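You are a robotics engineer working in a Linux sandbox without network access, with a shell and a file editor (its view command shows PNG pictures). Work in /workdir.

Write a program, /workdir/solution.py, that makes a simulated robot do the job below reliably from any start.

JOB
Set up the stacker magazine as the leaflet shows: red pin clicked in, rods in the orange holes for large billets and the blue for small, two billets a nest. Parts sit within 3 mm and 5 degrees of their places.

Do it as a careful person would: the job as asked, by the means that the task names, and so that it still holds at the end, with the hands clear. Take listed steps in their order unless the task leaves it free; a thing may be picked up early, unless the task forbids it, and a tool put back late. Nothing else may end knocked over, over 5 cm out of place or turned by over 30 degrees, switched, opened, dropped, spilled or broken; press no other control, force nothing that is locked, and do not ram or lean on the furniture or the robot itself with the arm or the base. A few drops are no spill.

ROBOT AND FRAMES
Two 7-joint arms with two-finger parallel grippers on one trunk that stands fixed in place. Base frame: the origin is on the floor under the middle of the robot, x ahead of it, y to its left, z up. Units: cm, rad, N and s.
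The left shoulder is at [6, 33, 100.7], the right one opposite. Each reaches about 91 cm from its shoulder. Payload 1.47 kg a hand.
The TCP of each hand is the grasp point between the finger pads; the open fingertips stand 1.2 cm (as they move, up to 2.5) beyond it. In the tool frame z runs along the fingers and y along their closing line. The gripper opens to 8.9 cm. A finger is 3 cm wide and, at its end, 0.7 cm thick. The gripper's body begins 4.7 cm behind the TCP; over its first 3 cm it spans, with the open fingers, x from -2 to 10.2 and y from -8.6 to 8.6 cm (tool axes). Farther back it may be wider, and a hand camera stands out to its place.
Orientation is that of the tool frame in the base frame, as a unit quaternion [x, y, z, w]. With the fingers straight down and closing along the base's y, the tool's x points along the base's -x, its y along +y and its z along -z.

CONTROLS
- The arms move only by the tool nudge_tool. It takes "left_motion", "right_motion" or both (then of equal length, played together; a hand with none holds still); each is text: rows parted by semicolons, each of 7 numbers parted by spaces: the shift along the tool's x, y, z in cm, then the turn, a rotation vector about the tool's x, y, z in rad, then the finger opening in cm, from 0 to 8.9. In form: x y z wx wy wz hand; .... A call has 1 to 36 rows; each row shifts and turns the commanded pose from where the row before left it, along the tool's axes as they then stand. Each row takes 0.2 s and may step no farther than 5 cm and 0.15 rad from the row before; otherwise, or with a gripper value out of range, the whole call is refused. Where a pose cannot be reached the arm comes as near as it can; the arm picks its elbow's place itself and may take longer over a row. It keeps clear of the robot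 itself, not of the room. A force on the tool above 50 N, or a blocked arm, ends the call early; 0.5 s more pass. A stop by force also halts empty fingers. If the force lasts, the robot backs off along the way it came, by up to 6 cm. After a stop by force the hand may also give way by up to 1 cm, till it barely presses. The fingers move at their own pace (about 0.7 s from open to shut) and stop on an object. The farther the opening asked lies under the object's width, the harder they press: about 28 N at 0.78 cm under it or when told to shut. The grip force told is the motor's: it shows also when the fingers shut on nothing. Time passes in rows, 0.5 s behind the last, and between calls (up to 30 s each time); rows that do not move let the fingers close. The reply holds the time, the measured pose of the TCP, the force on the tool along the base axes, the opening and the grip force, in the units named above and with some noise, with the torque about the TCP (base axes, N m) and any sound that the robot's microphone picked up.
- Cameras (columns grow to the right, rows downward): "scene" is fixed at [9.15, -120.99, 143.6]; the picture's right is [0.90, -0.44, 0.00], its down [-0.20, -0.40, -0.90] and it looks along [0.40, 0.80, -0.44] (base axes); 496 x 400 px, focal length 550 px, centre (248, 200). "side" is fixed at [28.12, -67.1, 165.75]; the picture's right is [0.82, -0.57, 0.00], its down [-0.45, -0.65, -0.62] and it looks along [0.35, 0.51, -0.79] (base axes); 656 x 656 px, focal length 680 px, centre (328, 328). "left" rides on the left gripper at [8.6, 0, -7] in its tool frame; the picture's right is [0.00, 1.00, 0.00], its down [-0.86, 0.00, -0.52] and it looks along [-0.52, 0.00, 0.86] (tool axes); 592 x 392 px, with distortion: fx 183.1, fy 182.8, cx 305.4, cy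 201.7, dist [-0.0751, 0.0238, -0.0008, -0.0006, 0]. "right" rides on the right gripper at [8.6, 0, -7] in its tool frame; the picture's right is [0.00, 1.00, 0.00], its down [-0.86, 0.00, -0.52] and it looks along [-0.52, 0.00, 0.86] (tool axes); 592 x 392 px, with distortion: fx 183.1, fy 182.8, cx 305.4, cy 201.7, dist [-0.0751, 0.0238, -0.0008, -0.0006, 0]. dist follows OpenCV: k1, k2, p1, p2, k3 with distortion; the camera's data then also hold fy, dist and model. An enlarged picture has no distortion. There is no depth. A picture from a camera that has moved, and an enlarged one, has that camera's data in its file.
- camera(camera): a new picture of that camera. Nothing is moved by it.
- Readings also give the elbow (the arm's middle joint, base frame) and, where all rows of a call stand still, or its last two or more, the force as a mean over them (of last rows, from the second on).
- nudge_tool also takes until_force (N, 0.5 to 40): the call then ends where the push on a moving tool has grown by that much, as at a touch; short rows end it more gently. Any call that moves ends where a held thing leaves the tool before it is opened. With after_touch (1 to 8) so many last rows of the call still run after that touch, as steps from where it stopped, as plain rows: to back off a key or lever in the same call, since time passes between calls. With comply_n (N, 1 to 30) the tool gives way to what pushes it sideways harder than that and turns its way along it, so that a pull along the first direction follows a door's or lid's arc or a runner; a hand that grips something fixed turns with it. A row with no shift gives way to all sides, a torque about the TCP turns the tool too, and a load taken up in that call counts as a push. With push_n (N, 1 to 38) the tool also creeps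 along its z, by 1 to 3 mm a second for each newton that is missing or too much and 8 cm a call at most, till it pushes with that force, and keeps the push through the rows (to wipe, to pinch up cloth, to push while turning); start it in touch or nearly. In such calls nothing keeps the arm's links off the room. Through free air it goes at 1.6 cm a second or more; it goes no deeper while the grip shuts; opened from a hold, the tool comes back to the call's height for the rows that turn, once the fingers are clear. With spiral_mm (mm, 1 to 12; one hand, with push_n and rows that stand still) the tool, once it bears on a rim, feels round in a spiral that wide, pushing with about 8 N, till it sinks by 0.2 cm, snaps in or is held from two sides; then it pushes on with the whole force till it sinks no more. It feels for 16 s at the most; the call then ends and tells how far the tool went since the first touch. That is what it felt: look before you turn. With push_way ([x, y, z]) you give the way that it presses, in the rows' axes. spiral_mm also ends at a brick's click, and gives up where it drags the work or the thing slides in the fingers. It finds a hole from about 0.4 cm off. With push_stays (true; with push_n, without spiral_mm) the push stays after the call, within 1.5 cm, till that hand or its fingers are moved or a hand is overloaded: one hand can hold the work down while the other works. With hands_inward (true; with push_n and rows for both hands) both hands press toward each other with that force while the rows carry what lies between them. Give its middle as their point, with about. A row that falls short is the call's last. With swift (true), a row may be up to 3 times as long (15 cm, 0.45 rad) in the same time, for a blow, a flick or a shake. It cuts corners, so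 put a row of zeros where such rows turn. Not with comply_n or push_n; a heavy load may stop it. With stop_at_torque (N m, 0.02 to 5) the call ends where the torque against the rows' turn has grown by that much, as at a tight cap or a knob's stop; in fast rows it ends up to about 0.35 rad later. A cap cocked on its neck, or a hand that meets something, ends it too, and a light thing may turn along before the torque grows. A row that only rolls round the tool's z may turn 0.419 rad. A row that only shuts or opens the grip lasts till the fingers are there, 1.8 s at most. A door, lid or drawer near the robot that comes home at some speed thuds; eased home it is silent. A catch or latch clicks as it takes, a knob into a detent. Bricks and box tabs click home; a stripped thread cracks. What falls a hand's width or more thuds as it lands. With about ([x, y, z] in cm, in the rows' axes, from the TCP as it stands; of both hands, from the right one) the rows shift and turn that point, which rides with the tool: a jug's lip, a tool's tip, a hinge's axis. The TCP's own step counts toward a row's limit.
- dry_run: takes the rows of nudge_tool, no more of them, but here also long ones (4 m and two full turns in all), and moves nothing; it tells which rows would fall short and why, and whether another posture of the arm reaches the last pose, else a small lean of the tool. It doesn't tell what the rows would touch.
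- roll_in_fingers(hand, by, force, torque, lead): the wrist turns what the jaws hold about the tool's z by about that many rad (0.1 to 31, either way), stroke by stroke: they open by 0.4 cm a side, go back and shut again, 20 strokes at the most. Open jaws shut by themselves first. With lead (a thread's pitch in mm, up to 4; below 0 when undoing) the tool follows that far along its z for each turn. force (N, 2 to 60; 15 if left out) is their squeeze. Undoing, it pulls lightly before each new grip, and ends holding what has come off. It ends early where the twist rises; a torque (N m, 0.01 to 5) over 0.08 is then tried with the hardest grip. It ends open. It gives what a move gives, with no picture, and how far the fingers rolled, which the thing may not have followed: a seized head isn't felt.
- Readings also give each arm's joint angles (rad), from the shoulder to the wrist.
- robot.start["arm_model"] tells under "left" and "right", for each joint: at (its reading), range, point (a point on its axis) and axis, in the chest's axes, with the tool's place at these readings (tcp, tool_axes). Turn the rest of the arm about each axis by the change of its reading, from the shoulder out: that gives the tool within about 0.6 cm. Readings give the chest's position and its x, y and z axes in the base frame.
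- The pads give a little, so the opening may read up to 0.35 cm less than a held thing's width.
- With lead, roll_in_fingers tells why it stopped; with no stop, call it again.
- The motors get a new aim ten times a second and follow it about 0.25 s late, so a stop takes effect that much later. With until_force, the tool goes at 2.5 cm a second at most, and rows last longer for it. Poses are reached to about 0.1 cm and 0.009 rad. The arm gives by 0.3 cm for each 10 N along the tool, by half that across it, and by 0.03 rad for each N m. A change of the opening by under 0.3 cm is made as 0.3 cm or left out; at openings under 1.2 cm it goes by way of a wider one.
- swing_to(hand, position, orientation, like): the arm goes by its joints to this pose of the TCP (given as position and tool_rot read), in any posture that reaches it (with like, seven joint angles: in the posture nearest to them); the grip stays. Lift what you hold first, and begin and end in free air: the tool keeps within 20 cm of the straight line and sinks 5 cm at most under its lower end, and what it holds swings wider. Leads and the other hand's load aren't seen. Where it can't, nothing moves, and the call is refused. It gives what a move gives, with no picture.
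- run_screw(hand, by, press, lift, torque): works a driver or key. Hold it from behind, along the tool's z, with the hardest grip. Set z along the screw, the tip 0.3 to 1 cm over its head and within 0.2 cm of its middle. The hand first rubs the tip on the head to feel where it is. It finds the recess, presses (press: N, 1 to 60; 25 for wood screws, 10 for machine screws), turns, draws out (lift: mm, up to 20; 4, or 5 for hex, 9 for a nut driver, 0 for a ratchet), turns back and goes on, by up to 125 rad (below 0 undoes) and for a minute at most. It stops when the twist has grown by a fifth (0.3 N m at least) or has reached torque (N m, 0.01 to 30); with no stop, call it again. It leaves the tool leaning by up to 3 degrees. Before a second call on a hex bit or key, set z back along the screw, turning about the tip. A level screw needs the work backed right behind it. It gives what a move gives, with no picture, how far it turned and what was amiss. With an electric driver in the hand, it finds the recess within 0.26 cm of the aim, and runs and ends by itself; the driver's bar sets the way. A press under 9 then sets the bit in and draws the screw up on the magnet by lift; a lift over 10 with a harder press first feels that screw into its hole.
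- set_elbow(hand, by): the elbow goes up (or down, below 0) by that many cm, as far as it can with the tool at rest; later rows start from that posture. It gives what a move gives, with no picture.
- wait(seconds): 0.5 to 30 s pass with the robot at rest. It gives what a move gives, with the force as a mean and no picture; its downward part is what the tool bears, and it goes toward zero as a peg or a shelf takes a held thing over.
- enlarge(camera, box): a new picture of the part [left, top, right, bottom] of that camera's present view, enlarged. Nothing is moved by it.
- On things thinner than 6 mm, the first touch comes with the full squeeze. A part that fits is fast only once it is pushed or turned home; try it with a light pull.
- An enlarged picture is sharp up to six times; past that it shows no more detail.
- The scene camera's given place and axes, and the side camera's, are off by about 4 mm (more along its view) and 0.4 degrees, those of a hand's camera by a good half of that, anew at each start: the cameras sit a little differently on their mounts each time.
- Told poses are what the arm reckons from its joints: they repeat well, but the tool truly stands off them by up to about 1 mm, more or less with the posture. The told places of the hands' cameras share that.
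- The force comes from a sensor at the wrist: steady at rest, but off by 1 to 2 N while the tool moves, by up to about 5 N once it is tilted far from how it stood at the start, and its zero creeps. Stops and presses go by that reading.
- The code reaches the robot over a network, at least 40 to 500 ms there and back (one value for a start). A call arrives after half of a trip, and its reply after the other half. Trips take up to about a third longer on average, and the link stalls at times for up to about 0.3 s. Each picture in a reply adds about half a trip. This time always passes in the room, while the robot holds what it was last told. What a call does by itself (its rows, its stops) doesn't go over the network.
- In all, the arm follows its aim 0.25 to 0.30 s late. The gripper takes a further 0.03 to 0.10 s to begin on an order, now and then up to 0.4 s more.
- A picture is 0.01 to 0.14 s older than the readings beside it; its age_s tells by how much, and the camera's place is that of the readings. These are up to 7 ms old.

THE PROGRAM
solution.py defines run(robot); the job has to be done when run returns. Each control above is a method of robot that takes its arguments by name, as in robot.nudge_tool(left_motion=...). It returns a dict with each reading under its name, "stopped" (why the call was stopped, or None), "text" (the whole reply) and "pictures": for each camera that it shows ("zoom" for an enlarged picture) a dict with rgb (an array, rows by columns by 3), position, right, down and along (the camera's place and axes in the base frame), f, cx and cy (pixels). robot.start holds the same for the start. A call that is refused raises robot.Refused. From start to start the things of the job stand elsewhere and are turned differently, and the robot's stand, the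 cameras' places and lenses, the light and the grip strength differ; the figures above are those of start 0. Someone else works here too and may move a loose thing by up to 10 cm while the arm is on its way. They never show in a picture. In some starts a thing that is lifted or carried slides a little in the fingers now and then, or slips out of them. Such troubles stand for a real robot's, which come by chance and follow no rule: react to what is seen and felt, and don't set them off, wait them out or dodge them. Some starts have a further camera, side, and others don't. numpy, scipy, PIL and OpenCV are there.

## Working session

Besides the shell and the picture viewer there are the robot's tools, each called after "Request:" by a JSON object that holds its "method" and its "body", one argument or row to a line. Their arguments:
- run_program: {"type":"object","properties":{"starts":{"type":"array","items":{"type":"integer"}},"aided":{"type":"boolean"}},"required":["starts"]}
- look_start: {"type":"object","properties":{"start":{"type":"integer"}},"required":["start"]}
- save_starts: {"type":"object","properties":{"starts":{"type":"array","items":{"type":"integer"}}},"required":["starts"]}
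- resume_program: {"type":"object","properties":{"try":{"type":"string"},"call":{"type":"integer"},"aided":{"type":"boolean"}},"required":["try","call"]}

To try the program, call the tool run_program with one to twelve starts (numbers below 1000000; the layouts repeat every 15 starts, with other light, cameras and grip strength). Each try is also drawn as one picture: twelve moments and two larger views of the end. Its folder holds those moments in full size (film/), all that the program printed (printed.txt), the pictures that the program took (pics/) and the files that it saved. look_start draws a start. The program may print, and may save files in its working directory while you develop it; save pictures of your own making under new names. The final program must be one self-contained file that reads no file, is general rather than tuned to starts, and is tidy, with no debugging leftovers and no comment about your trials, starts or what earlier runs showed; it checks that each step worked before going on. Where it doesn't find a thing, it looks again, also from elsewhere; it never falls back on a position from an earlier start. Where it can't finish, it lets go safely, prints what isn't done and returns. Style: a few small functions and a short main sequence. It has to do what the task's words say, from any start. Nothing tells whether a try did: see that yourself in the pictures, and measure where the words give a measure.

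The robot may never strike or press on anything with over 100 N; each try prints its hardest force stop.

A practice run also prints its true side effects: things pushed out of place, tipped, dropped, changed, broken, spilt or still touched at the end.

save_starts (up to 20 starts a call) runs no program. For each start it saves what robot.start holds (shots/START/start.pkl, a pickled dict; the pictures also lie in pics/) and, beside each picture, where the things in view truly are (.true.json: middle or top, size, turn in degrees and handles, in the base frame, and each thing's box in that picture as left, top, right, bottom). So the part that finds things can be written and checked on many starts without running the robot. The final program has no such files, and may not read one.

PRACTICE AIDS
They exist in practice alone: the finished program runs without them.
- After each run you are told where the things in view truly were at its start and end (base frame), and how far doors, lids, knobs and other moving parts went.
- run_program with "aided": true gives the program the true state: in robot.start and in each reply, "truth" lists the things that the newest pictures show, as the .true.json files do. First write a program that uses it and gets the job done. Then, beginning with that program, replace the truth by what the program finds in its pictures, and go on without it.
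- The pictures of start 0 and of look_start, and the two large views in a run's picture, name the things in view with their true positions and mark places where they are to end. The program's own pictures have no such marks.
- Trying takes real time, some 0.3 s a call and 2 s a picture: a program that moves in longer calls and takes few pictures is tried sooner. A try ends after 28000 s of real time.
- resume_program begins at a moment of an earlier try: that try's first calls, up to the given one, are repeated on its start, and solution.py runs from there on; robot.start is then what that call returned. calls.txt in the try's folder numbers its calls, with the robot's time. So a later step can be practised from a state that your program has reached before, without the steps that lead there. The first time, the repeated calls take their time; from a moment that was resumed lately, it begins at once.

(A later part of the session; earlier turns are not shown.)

```bash
cd /workdir; python3 -c "
import pickle, numpy as np, cv2
from PIL import Image
ims=[]
for s in range(15):
    d=pickle.load(open(f'shots/{s}/start.pkl','rb'))
    im=d['pictures']['side']['rgb'].copy()
    cv2.putText(im,str(s),(10,40),0,1.2,(255,255,0),2)
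    ims.append(im)
ims+= [ims[0]*0]*3
for k in range(3):
  Image.fromarray(np.vstack([np.hstack(ims[6*k+i*3:6*k+i*3+3]) for i in range(2)])).save(f'tmp/sides{k}.png')
"
```

```text
(no output)
```

View /workdir/tmp/sides0.png

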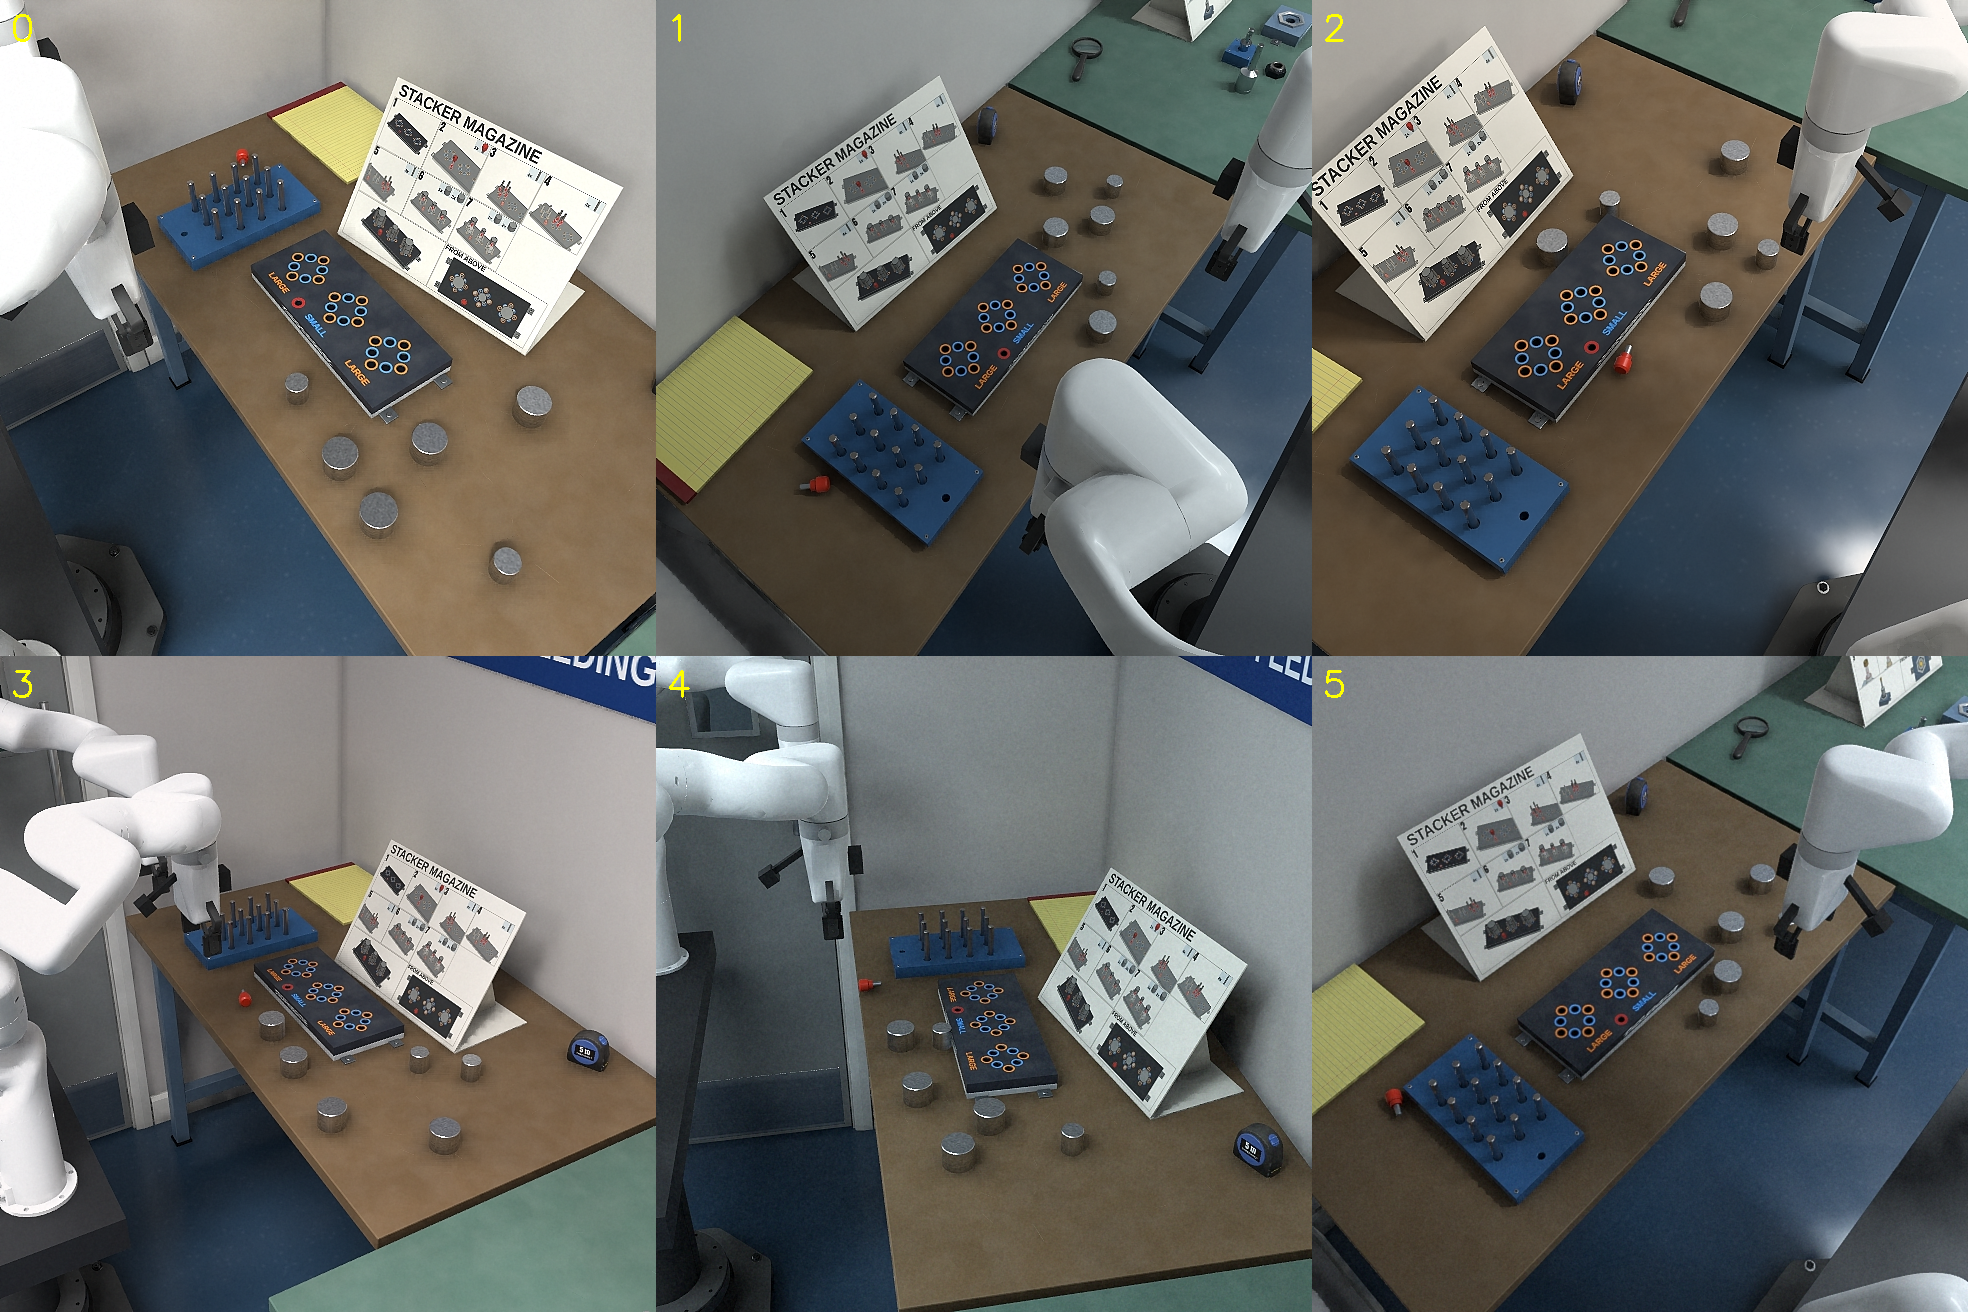

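View /workdir/tmp/sides1.png

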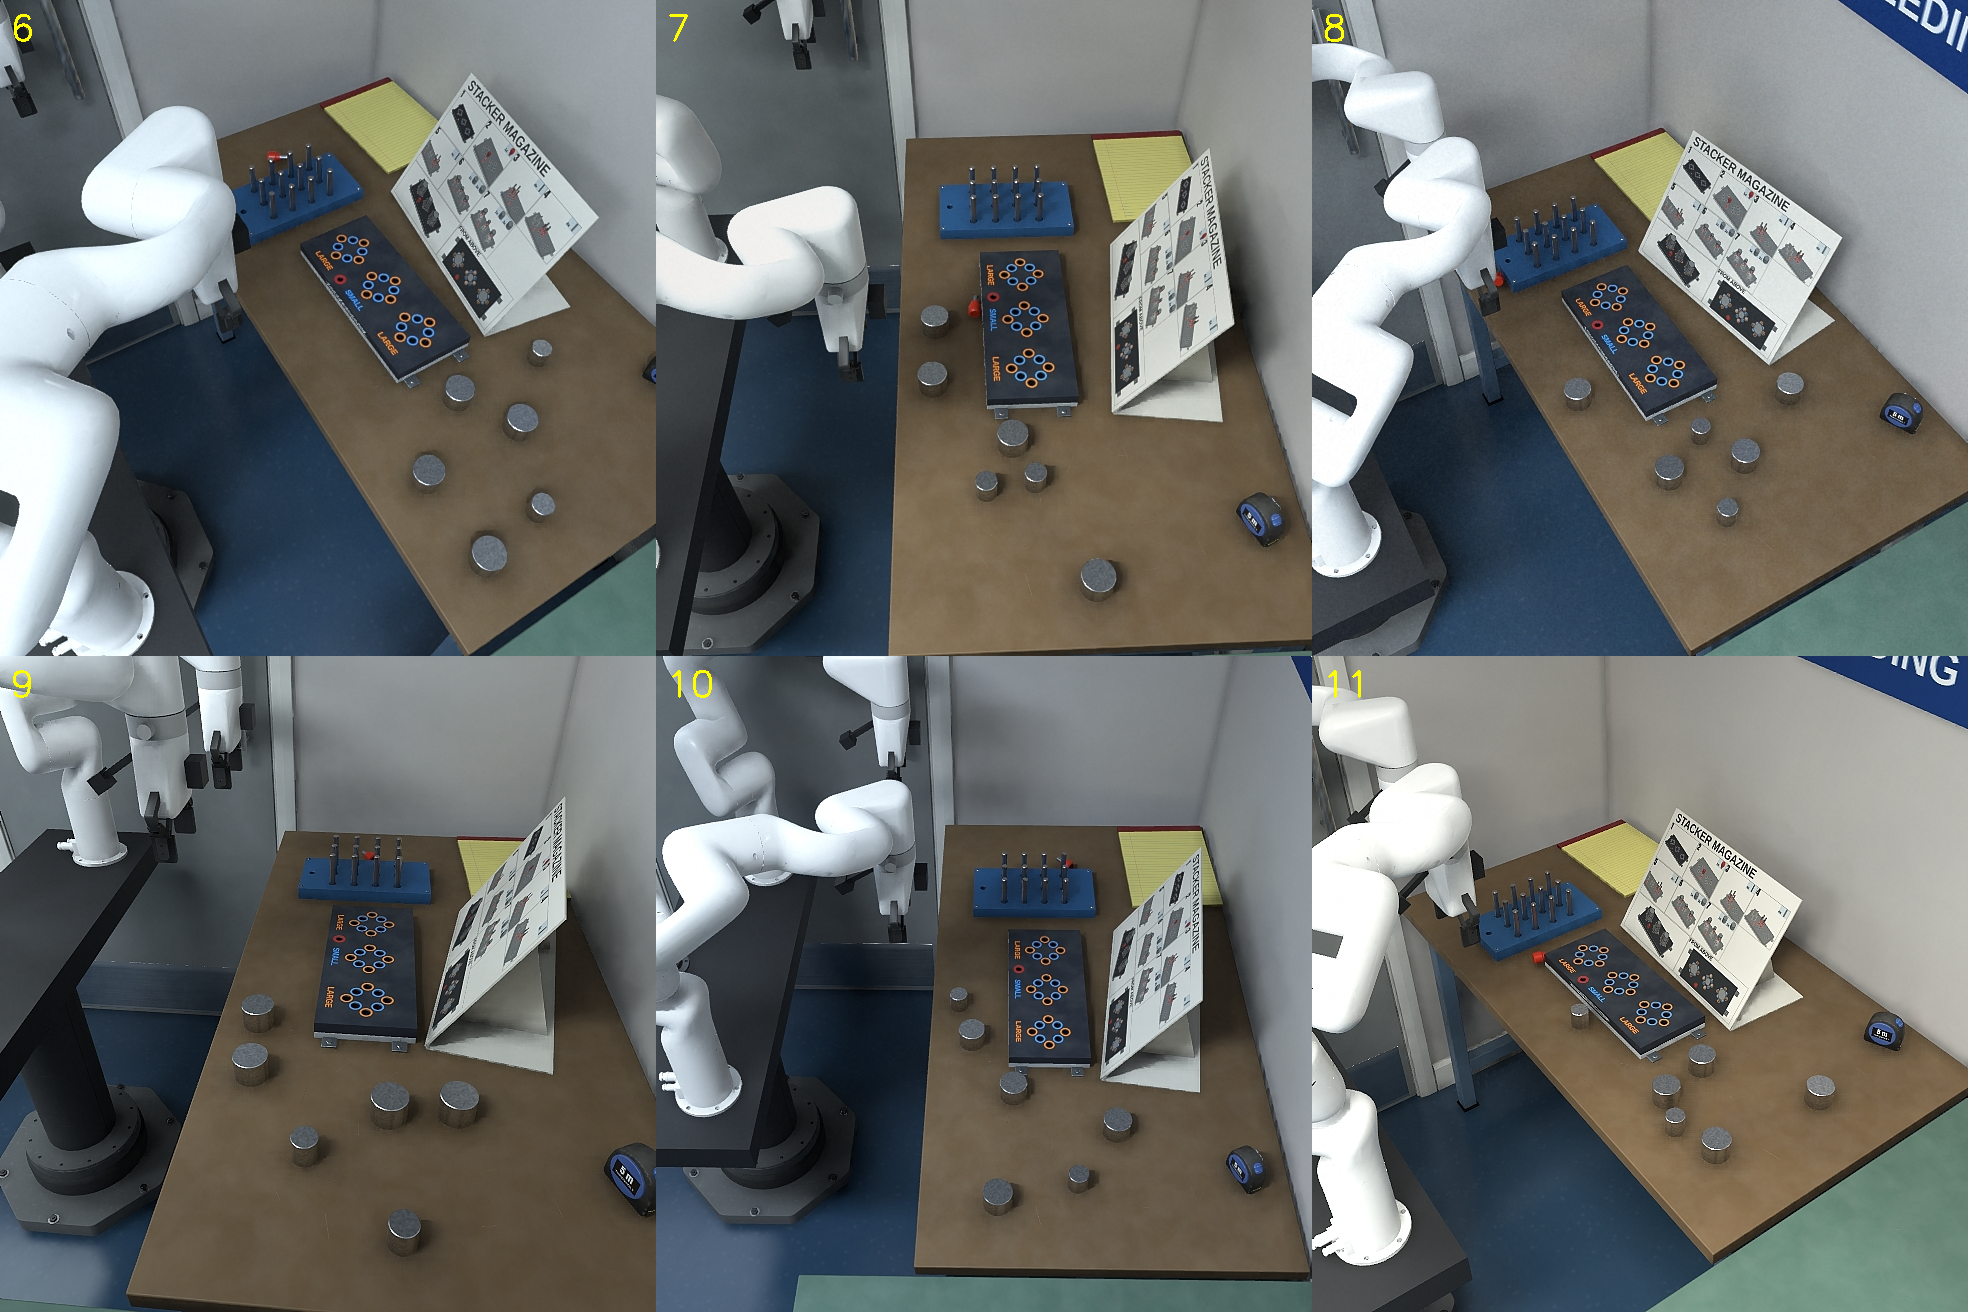

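View /workdir/tmp/sides2.png

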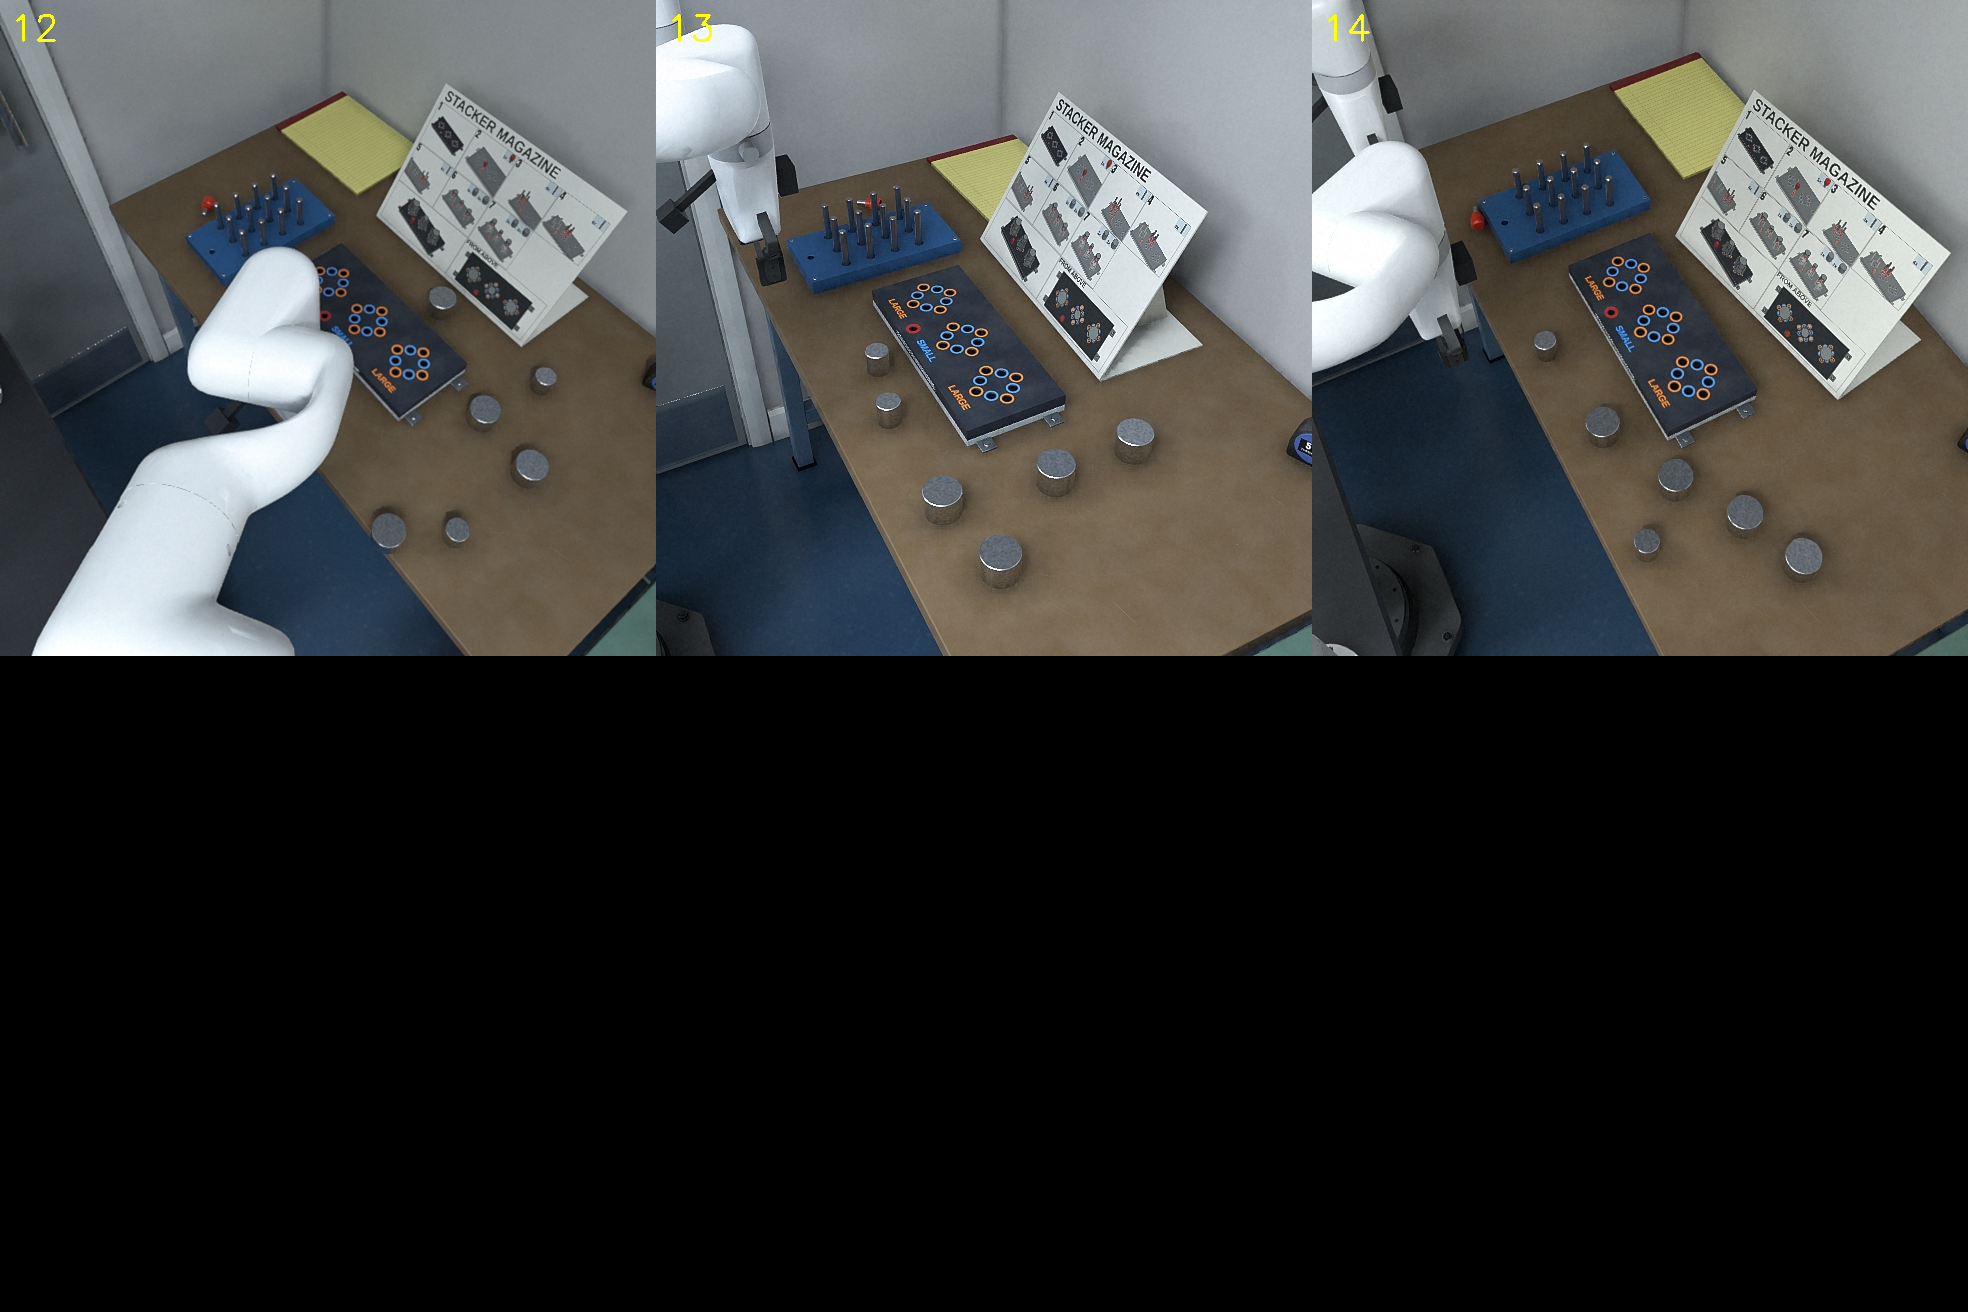

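```bash
cd /workdir; mkdir -p dev; cat > dev/base.py <<'EOF'
import math, pickle, time
import numpy as np, cv2
from scipy.spatial.transform import Rotation as Rot

DOWN = Rot.from_quat([0, 1, 0, 0])
def down(yaw=0.0, pitch=0.0):
    return Rot.from_euler('z', yaw) * DOWN * Rot.from_euler('y', pitch)

class Arm:
    def __init__(s, robot, side):
        s.robot, s.side = robot, side
        s.read(robot.start)
        s.open = 8.9
    def read(s, r):
        s.r = r
        if s.side + '_position' in r:
            s.p = np.array(r[s.side + '_position'], float)
            s.R = Rot.from_quat(r[s.side + '_tool_rot'])
        return r
    def rows(s, p, R, w, step=4.0, turn=0.12, p0=None, R0=None):
        p0 = s.p if p0 is None else p0; R0 = s.R if R0 is None else R0
        rv = (R0.inv() * R).as_rotvec()
        n = max(1, math.ceil(np.linalg.norm(p - p0) / step), math.ceil(np.linalg.norm(rv) / turn))
        out = []
        for i in range(n):
            Ri = R0 * Rot.from_rotvec(rv * i / n)
            out.append([*Ri.inv().apply((p - p0) / n), *(rv / n), w])
        return out
    def send(s, rows, **kw):
        text = '; '.join(' '.join(f'{v:.5f}' for v in r) for r in rows)
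        return s.read(s.robot.nudge_tool(**{s.side + '_motion': text}, **kw))
    def go(s, p, R=None, w=None, step=4.0, **kw):
        if w is not None: s.open = w
        rows = s.rows(np.array(p, float), s.R if R is None else R, s.open, step)
        for i in range(0, len(rows), 36):
            r = s.send(rows[i:i + 36], **kw)
        return r

def keep(name, pic):
    pickle.dump(pic, open(name + '.pkl', 'wb'))
    cv2.imwrite(name + '.png', pic['rgb'][..., ::-1])
def proj(pic, P):
    d = np.asarray(P, float) - pic['position']
    x, y, z = d @ pic['right'], d @ pic['down'], d @ pic['along']
    x, y = x / z, y / z
    if 'dist' in pic:
        k1, k2, p1, p2, k3 = pic['dist']; r2 = x * x + y * y
        g = 1 + k1 * r2 + k2 * r2 * r2
        x, y = x * g + 2 * p1 * x * y + p2 * (r2 + 2 * x * x), y * g + p1 * (r2 + 2 * y * y) + 2 * p2 * x * y
    return np.stack([pic['cx'] + pic['f'] * x, pic['cy'] + pic.get('fy', pic['f']) * y], -1)
EOF
cat dev/base.py > solution.py; cat >> solution.py <<'EOF'
def run(robot):
    import os, sys
    print(os.getcwd(), sys.version, cv2.__version__, [a for a in dir(robot) if not a.startswith('_')])
    print(robot.start.get('truth'))
    L, R = Arm(robot, 'left'), Arm(robot, 'right')
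    for n, box in dict(l1=[335,70,500,235], l2=[470,130,635,295], l3=[335,170,500,335], l4=[410,210,575,375], pin=[215,130,275,190]).items():
        r = robot.enlarge(camera='side', box=box)
        keep('z_' + n, r['pictures']['zoom'])
    print(r['text']); print({k: v for k, v in r['pictures']['zoom'].items() if k != 'rgb'}, r['pictures']['zoom']['rgb'].shape)
    r = R.go([66, -10, 100], down())
    print(r['text'], r.keys(), r['pictures'].keys())
    r = robot.camera(camera='right'); keep('r1', r['pictures']['right'])
    print(r['text'], r.keys())
    r = robot.enlarge(camera='right', box=[200, 80, 420, 300]); keep('r1z', r['pictures']['zoom'])
    print(r['text']); print({k: v for k, v in r['pictures']['zoom'].items() if k != 'rgb'}, r['pictures']['zoom']['rgb'].shape)
    r = R.go([70, -6, 88], down())
    r = robot.camera(camera='right'); keep('r2', r['pictures']['right'])
    r = robot.enlarge(camera='right', box=[180, 50, 430, 300]); keep('r2z', r['pictures']['zoom'])
    r = R.go([66, -10, 100], down(0, -0.7))
    r = robot.camera(camera='right'); keep('r3', r['pictures']['right'])
    r = robot.enlarge(camera='right', box=[180, 50, 430, 300]); keep('r3z', r['pictures']['zoom'])
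    r = R.go([50, -25, 105], down())
    r = L.go([72, 30, 95], down())
    print(r['text'])
    r = robot.camera(camera='left'); keep('l1', r['pictures']['left'])
    r = robot.enlarge(camera='left', box=[180, 50, 430, 300]); keep('l1z', r['pictures']['zoom'])
    r = L.go([76, 38, 88], down())
    r = robot.camera(camera='left'); keep('l2', r['pictures']['left'])
    r = robot.enlarge(camera='left', box=[230, 100, 380, 250]); keep('l2z', r['pictures']['zoom'])
EOF
```

```text
(no output)
```

Request:
{"method": "run_program", "body": {
  "starts": [0],
  "aided": true
}}

```text
start 0: the program ran to its end; ended at 19 s after 21 calls; force stops 0; side effects: none; picture: runs/002_start0/film.png
truly, at the start (base frame, cm): guide rod middle [63.1, 28.6, 78.9], turned -90.0 degrees; guide rod middle [63.1, 24.0, 78.9], turned -90.0 degrees; guide rod middle [63.1, 19.4, 78.9], turned -90.0 degrees; guide rod middle [67.7, 28.6, 78.9], turned -90.0 degrees; guide rod middle [67.7, 24.0, 78.9], turned -90.0 degrees; guide rod middle [67.7, 19.4, 78.9], turned -90.0 degrees; guide rod middle [72.3, 28.6, 78.9], turned -90.0 degrees; guide rod middle [72.3, 24.0, 78.9], turned -90.0 degrees; guide rod middle [72.3, 19.4, 78.9], turned -90.0 degrees; guide rod middle [76.9, 28.6, 78.9], turned -90.0 degrees; guide rod middle [76.9, 24.0, 78.9], turned -90.0 degrees; guide rod middle [76.9, 19.4, 78.9], turned -90.0 degrees; large billet middle [67.5, -35.6, 76.0], turned -75.0 degrees; small billet middle [64.2, -55.1, 76.0], turned -129.0 degrees; large billet middle [84.5, -39.7, 76.0], turned -73.0 degrees; large billet middle [54.8, -40.1, 76.0], turned 82.0 degrees
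truly, at the end (base frame, cm): guide rod middle [63.1, 28.6, 78.9], turned -90.0 degrees; guide rod middle [63.1, 24.0, 78.9], turned -90.0 degrees; guide rod middle [63.1, 19.4, 78.9], turned -90.0 degrees; guide rod middle [67.7, 28.6, 78.9], turned -90.0 degrees; guide rod middle [67.7, 24.0, 78.9], turned -90.0 degrees; guide rod middle [67.7, 19.4, 78.9], turned -90.0 degrees; guide rod middle [72.3, 28.6, 78.9], turned -90.0 degrees; guide rod middle [72.3, 24.0, 78.9], turned -90.0 degrees; guide rod middle [72.3, 19.4, 78.9], turned -90.0 degrees; guide rod middle [76.9, 28.6, 78.9], turned -90.0 degrees; guide rod middle [76.9, 24.0, 78.9], turned -90.0 degrees; guide rod middle [76.9, 19.4, 78.9], turned -90.0 degrees; large billet middle [67.5, -35.6, 76.0], turned -75.0 degrees; small billet middle [64.2, -55.1, 76.0], turned -129.0 degrees; large billet middle [84.5, -39.7, 76.0], turned -73.0 degrees; large billet middle [54.8, -40.1, 76.0], turned 82.0 degrees
n': array([-0.4472, -0.6483, -0.6162]), 'along': array([ 0.3499,  0.5073, -0.7876]), 'f': 7431.9, 'cx': 1235.5, 'cy': 2164.8, 'age_s': 0.041} (656, 656, 3)
t: 4.6
left_position: [40.74, 21.97, 107.24]
left_tool_rot: [0.0, 1.0, -0.002, 0.001]
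left_contact_force: [0.0, 0.2, 0.1]
left_moment: [-0.03, -0.01, 0.0]
left_width: 8.88
left_grip_force: 0.1
left_joint angles: [0.644, -0.408, -0.271, 2.122, -0.105, 1.412, -2.731]
left_elbow: [1.31, 38.31, 129.6]
right_position: [66.01, -9.95, 100.19]
right_tool_rot: [-0.001, 1.0, 0.0, 0.001]
right_contact_force: [0.4, -0.5, 0.3]
right_moment: [0.04, 0.07, 0.0]
right_width: 8.88
right_grip_force: 0.0
right_joint angles: [0.675, 0.7, -0.553, 1.031, 0.346, 1.492, -2.936]
right_elbow: [25.1, -21.21, 120.18]
right joints allow a turn about the tool's z of: [6.283, -0.175]
chest position: [-0.01, -0.02, 100.7]
chest axes: [[1.0, 0.0, 0.0], [0.0, 1.0, 0.0001], [0.0, -0.0001, 1.0]] dict_keys(['stopped', 'text', 't', 'left_position', 'left_tool_rot', 'left_contact_force', 'left_moment', 'left_width', 'left_grip_force', 'left_joint angles', 'left_elbow', 'right_position', 'right_tool_rot', 'right_contact_force', 'right_moment', 'right_width', 'right_grip_force', 'right_joint angles', 'right_elbow', "right joints allow a turn about the tool's z of", 'chest position', 'chest axes', 'truth', 'pictures']) dict_keys([])
taken dict_keys(['stopped', 'text', 'taken', 'truth', 'pictures'])
1.70 times; it has an f, cx and cy of its own
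{'position': array([ 57.43,  -9.95, 107.2 ]), 'right': array([-1.8e-03,  1.0e+00,  4.0e-04]), 'down': array([0.8556, 0.0014, 0.5176]), 'along': array([ 0.5176,  0.0012, -0.8556]), 'f': 311.0, 'cx': 287.2, 'cy': 217.3, 'age_s': 0.027} (393, 592, 3)
t: 16.1
left_position: [71.89, 30.01, 94.83]
left_tool_rot: [-0.001, 1.0, 0.001, -0.001]
left_contact_force: [0.0, 0.2, -0.3]
left_moment: [-0.02, -0.01, -0.01]
left_width: 8.88
left_grip_force: 0.0
left_joint angles: [-0.017, 0.724, 0.11, 1.063, -0.075, 1.361, -3.06]
left_elbow: [29.3, 32.8, 119.2]
right_position: [50.01, -24.91, 104.96]
right_tool_rot: [0.002, 1.0, 0.001, -0.001]
right_contact_force: [0.1, -0.3, 0.2]
right_moment: [0.05, 0.01, 0.0]
right_width: 8.88
right_grip_force: 0.2
right_joint angles: [1.354, -0.243, -1.056, 1.918, -0.213, 1.351, -2.78]
right_elbow: [9.5, -38.39, 129.8]
left joints allow a turn about the tool's z of: [0.0, -6.283]
chest position: [-0.01, -0.01, 100.7]
chest axes: [[1.0, 0.0, -0.0001], [0.0, 1.0, 0.0], [0.0001, 0.0, 1.0]]
```

```bash
cd /workdir; ls -R runs | head -80; head -c 1500 runs/002_start0/printed.txt; cat runs/002_start0/calls.txt | cut -c1-200; cd runs/002_start0; python3 -c "
import cv2,numpy as np
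a=[cv2.imread(f'z_{n}.png') for n in ['l1','l2','l3','l4','pin']]
a.append(a[0]*0)
cv2.imwrite('/workdir/tmp/a.png',np.vstack([np.hstack(a[:3]),np.hstack(a[3:])]))
a=[cv2.resize(cv2.imread(f'{n}.png'),(888,588),interpolation=cv2.INTER_CUBIC) for n in ['r1','r1z','r2','r2z','r3','r3z']]
cv2.imwrite('/workdir/tmp/b.png',np.vstack([np.hstack(a[i:i+2]) for i in (0,2,4)]))
a=[cv2.resize(cv2.imread(f'{n}.png'),(888,588),interpolation=cv2.INTER_CUBIC) for n in ['l1','l1z','l2','l2z']]
cv2.imwrite('/workdir/tmp/c.png',np.vstack([np.hstack(a[i:i+2]) for i in (0,2)]))
"
```

```text
runs:
002_start0

runs/002_start0:
calls.txt
film
film.png
l1.pkl
l1.png
l1z.pkl
l1z.png
l2.pkl
l2.png
l2z.pkl
l2z.png
pics
printed.txt
r1.pkl
r1.png
r1z.pkl
r1z.png
r2.pkl
r2.png
r2z.pkl
r2z.png
r3.pkl
r3.png
r3z.pkl
r3z.png
solution.py
z_l1.pkl
z_l1.png
z_l2.pkl
z_l2.png
z_l3.pkl
z_l3.png
z_l4.pkl
z_l4.png
z_pin.pkl
z_pin.png

runs/002_start0/film:
00_0s.png
01_0s.png
02_5s.png
03_5s.png
04_5s.png
05_10s.png
06_10s.png
07_16s.png
08_16s.png
09_16s.png
10_19s.png
11_19s.png

runs/002_start0/pics:
000_left.json
000_left.png
000_right.json
000_right.png
000_scene.json
000_scene.png
000_side.json
000_side.png
001_zoom.json
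001_zoom.png
002_zoom.json
002_zoom.png
003_zoom.json
003_zoom.png
004_zoom.json
004_zoom.png
005_zoom.json
005_zoom.png
007_right.json
007_right.png
008_zoom.json
008_zoom.png
011_right.json
011_right.png
/workdir/runs/002_start0 3.13.15 (main, Aug  5 2026, 12:25:43) [GCC 15.3.0] 4.12.0 ['Refused', 'start']
[{'name': 'guide rod', 'centre': [63.1, 28.6, 78.9], 'size': [1.2, 1.2, 9.0], 'yaw': -90.0, 'tilt': 0, 'foot_top_z': [74.4, 83.4]}, {'name': 'guide rod', 'centre': [63.1, 24.0, 78.9], 'size': [1.2, 1.2, 9.0], 'yaw': -90.0, 'tilt': 0, 'foot_top_z': [74.4, 83.4]}, {'name': 'guide rod', 'centre': [63.1, 19.4, 78.9], 'size': [1.2, 1.2, 9.0], 'yaw': -90.0, 'tilt': 0, 'foot_top_z': [74.4, 83.4]}, {'name': 'guide rod', 'centre': [67.7, 28.6, 78.9], 'size': [1.2, 1.2, 9.0], 'yaw': -90.0, 'tilt': 0, 'foot_top_z': [74.4, 83.4]}, {'name': 'guide rod', 'centre': [67.7, 24.0, 78.9], 'size': [1.2, 1.2, 9.0], 'yaw': -90.0, 'tilt': 0, 'foot_top_z': [74.4, 83.4]}, {'name': 'guide rod', 'centre': [67.7, 19.4, 78.9], 'size': [1.2, 1.2, 9.0], 'yaw': -90.0, 'tilt': 0, 'foot_top_z': [74.4, 83.4]}, {'name': 'guide rod', 'centre': [72.3, 28.6, 78.9], 'size': [1.2, 1.2, 9.0], 'yaw': -90.0, 'tilt': 0, 'foot_top_z': [74.4, 83.4]}, {'name': 'guide rod', 'centre': [72.3, 24.0, 78.9], 'size': [1.2, 1.2, 9.0], 'yaw': -90.0, 'tilt': 0, 'foot_top_z': [74.4, 83.4]}, {'name': 'guide rod', 'centre': [72.3, 19.4, 78.9], 'size': [1.2, 1.2, 9.0], 'yaw': -90.0, 'tilt': 0, 'foot_top_z': [74.4, 83.4]}, {'name': 'guide rod', 'centre': [76.9, 28.6, 78.9], 'size': [1.2, 1.2, 9.0], 'yaw': -90.0, 'tilt': 0, 'foot_top_z': [74.4, 83.4]}, {'name': 'guide rod', 'centre': [76.9, 24.0, 78.9], 'size': [1.2, 1.2, 9.0], 'yaw': -1 0.1 s enlarge
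2 0.5 s enlarge
3 0.8 s enlarge
4 1.1 s enlarge
5 1.4 s enlarge
6 4.6 s nudge_tool
7 4.8 s camera
8 5.1 s enlarge
9 7.5 s nudge_tool
10 7.7 s camera
11 8.0 s enlarge
12 10.1 s nudge_tool
13 10.3 s camera
14 10.6 s enlarge
15 13.3 s nudge_tool
16 16.1 s nudge_tool
17 16.2 s camera
18 16.6 s enlarge
19 18.1 s nudge_tool
20 18.3 s camera
21 18.6 s enlarge
```

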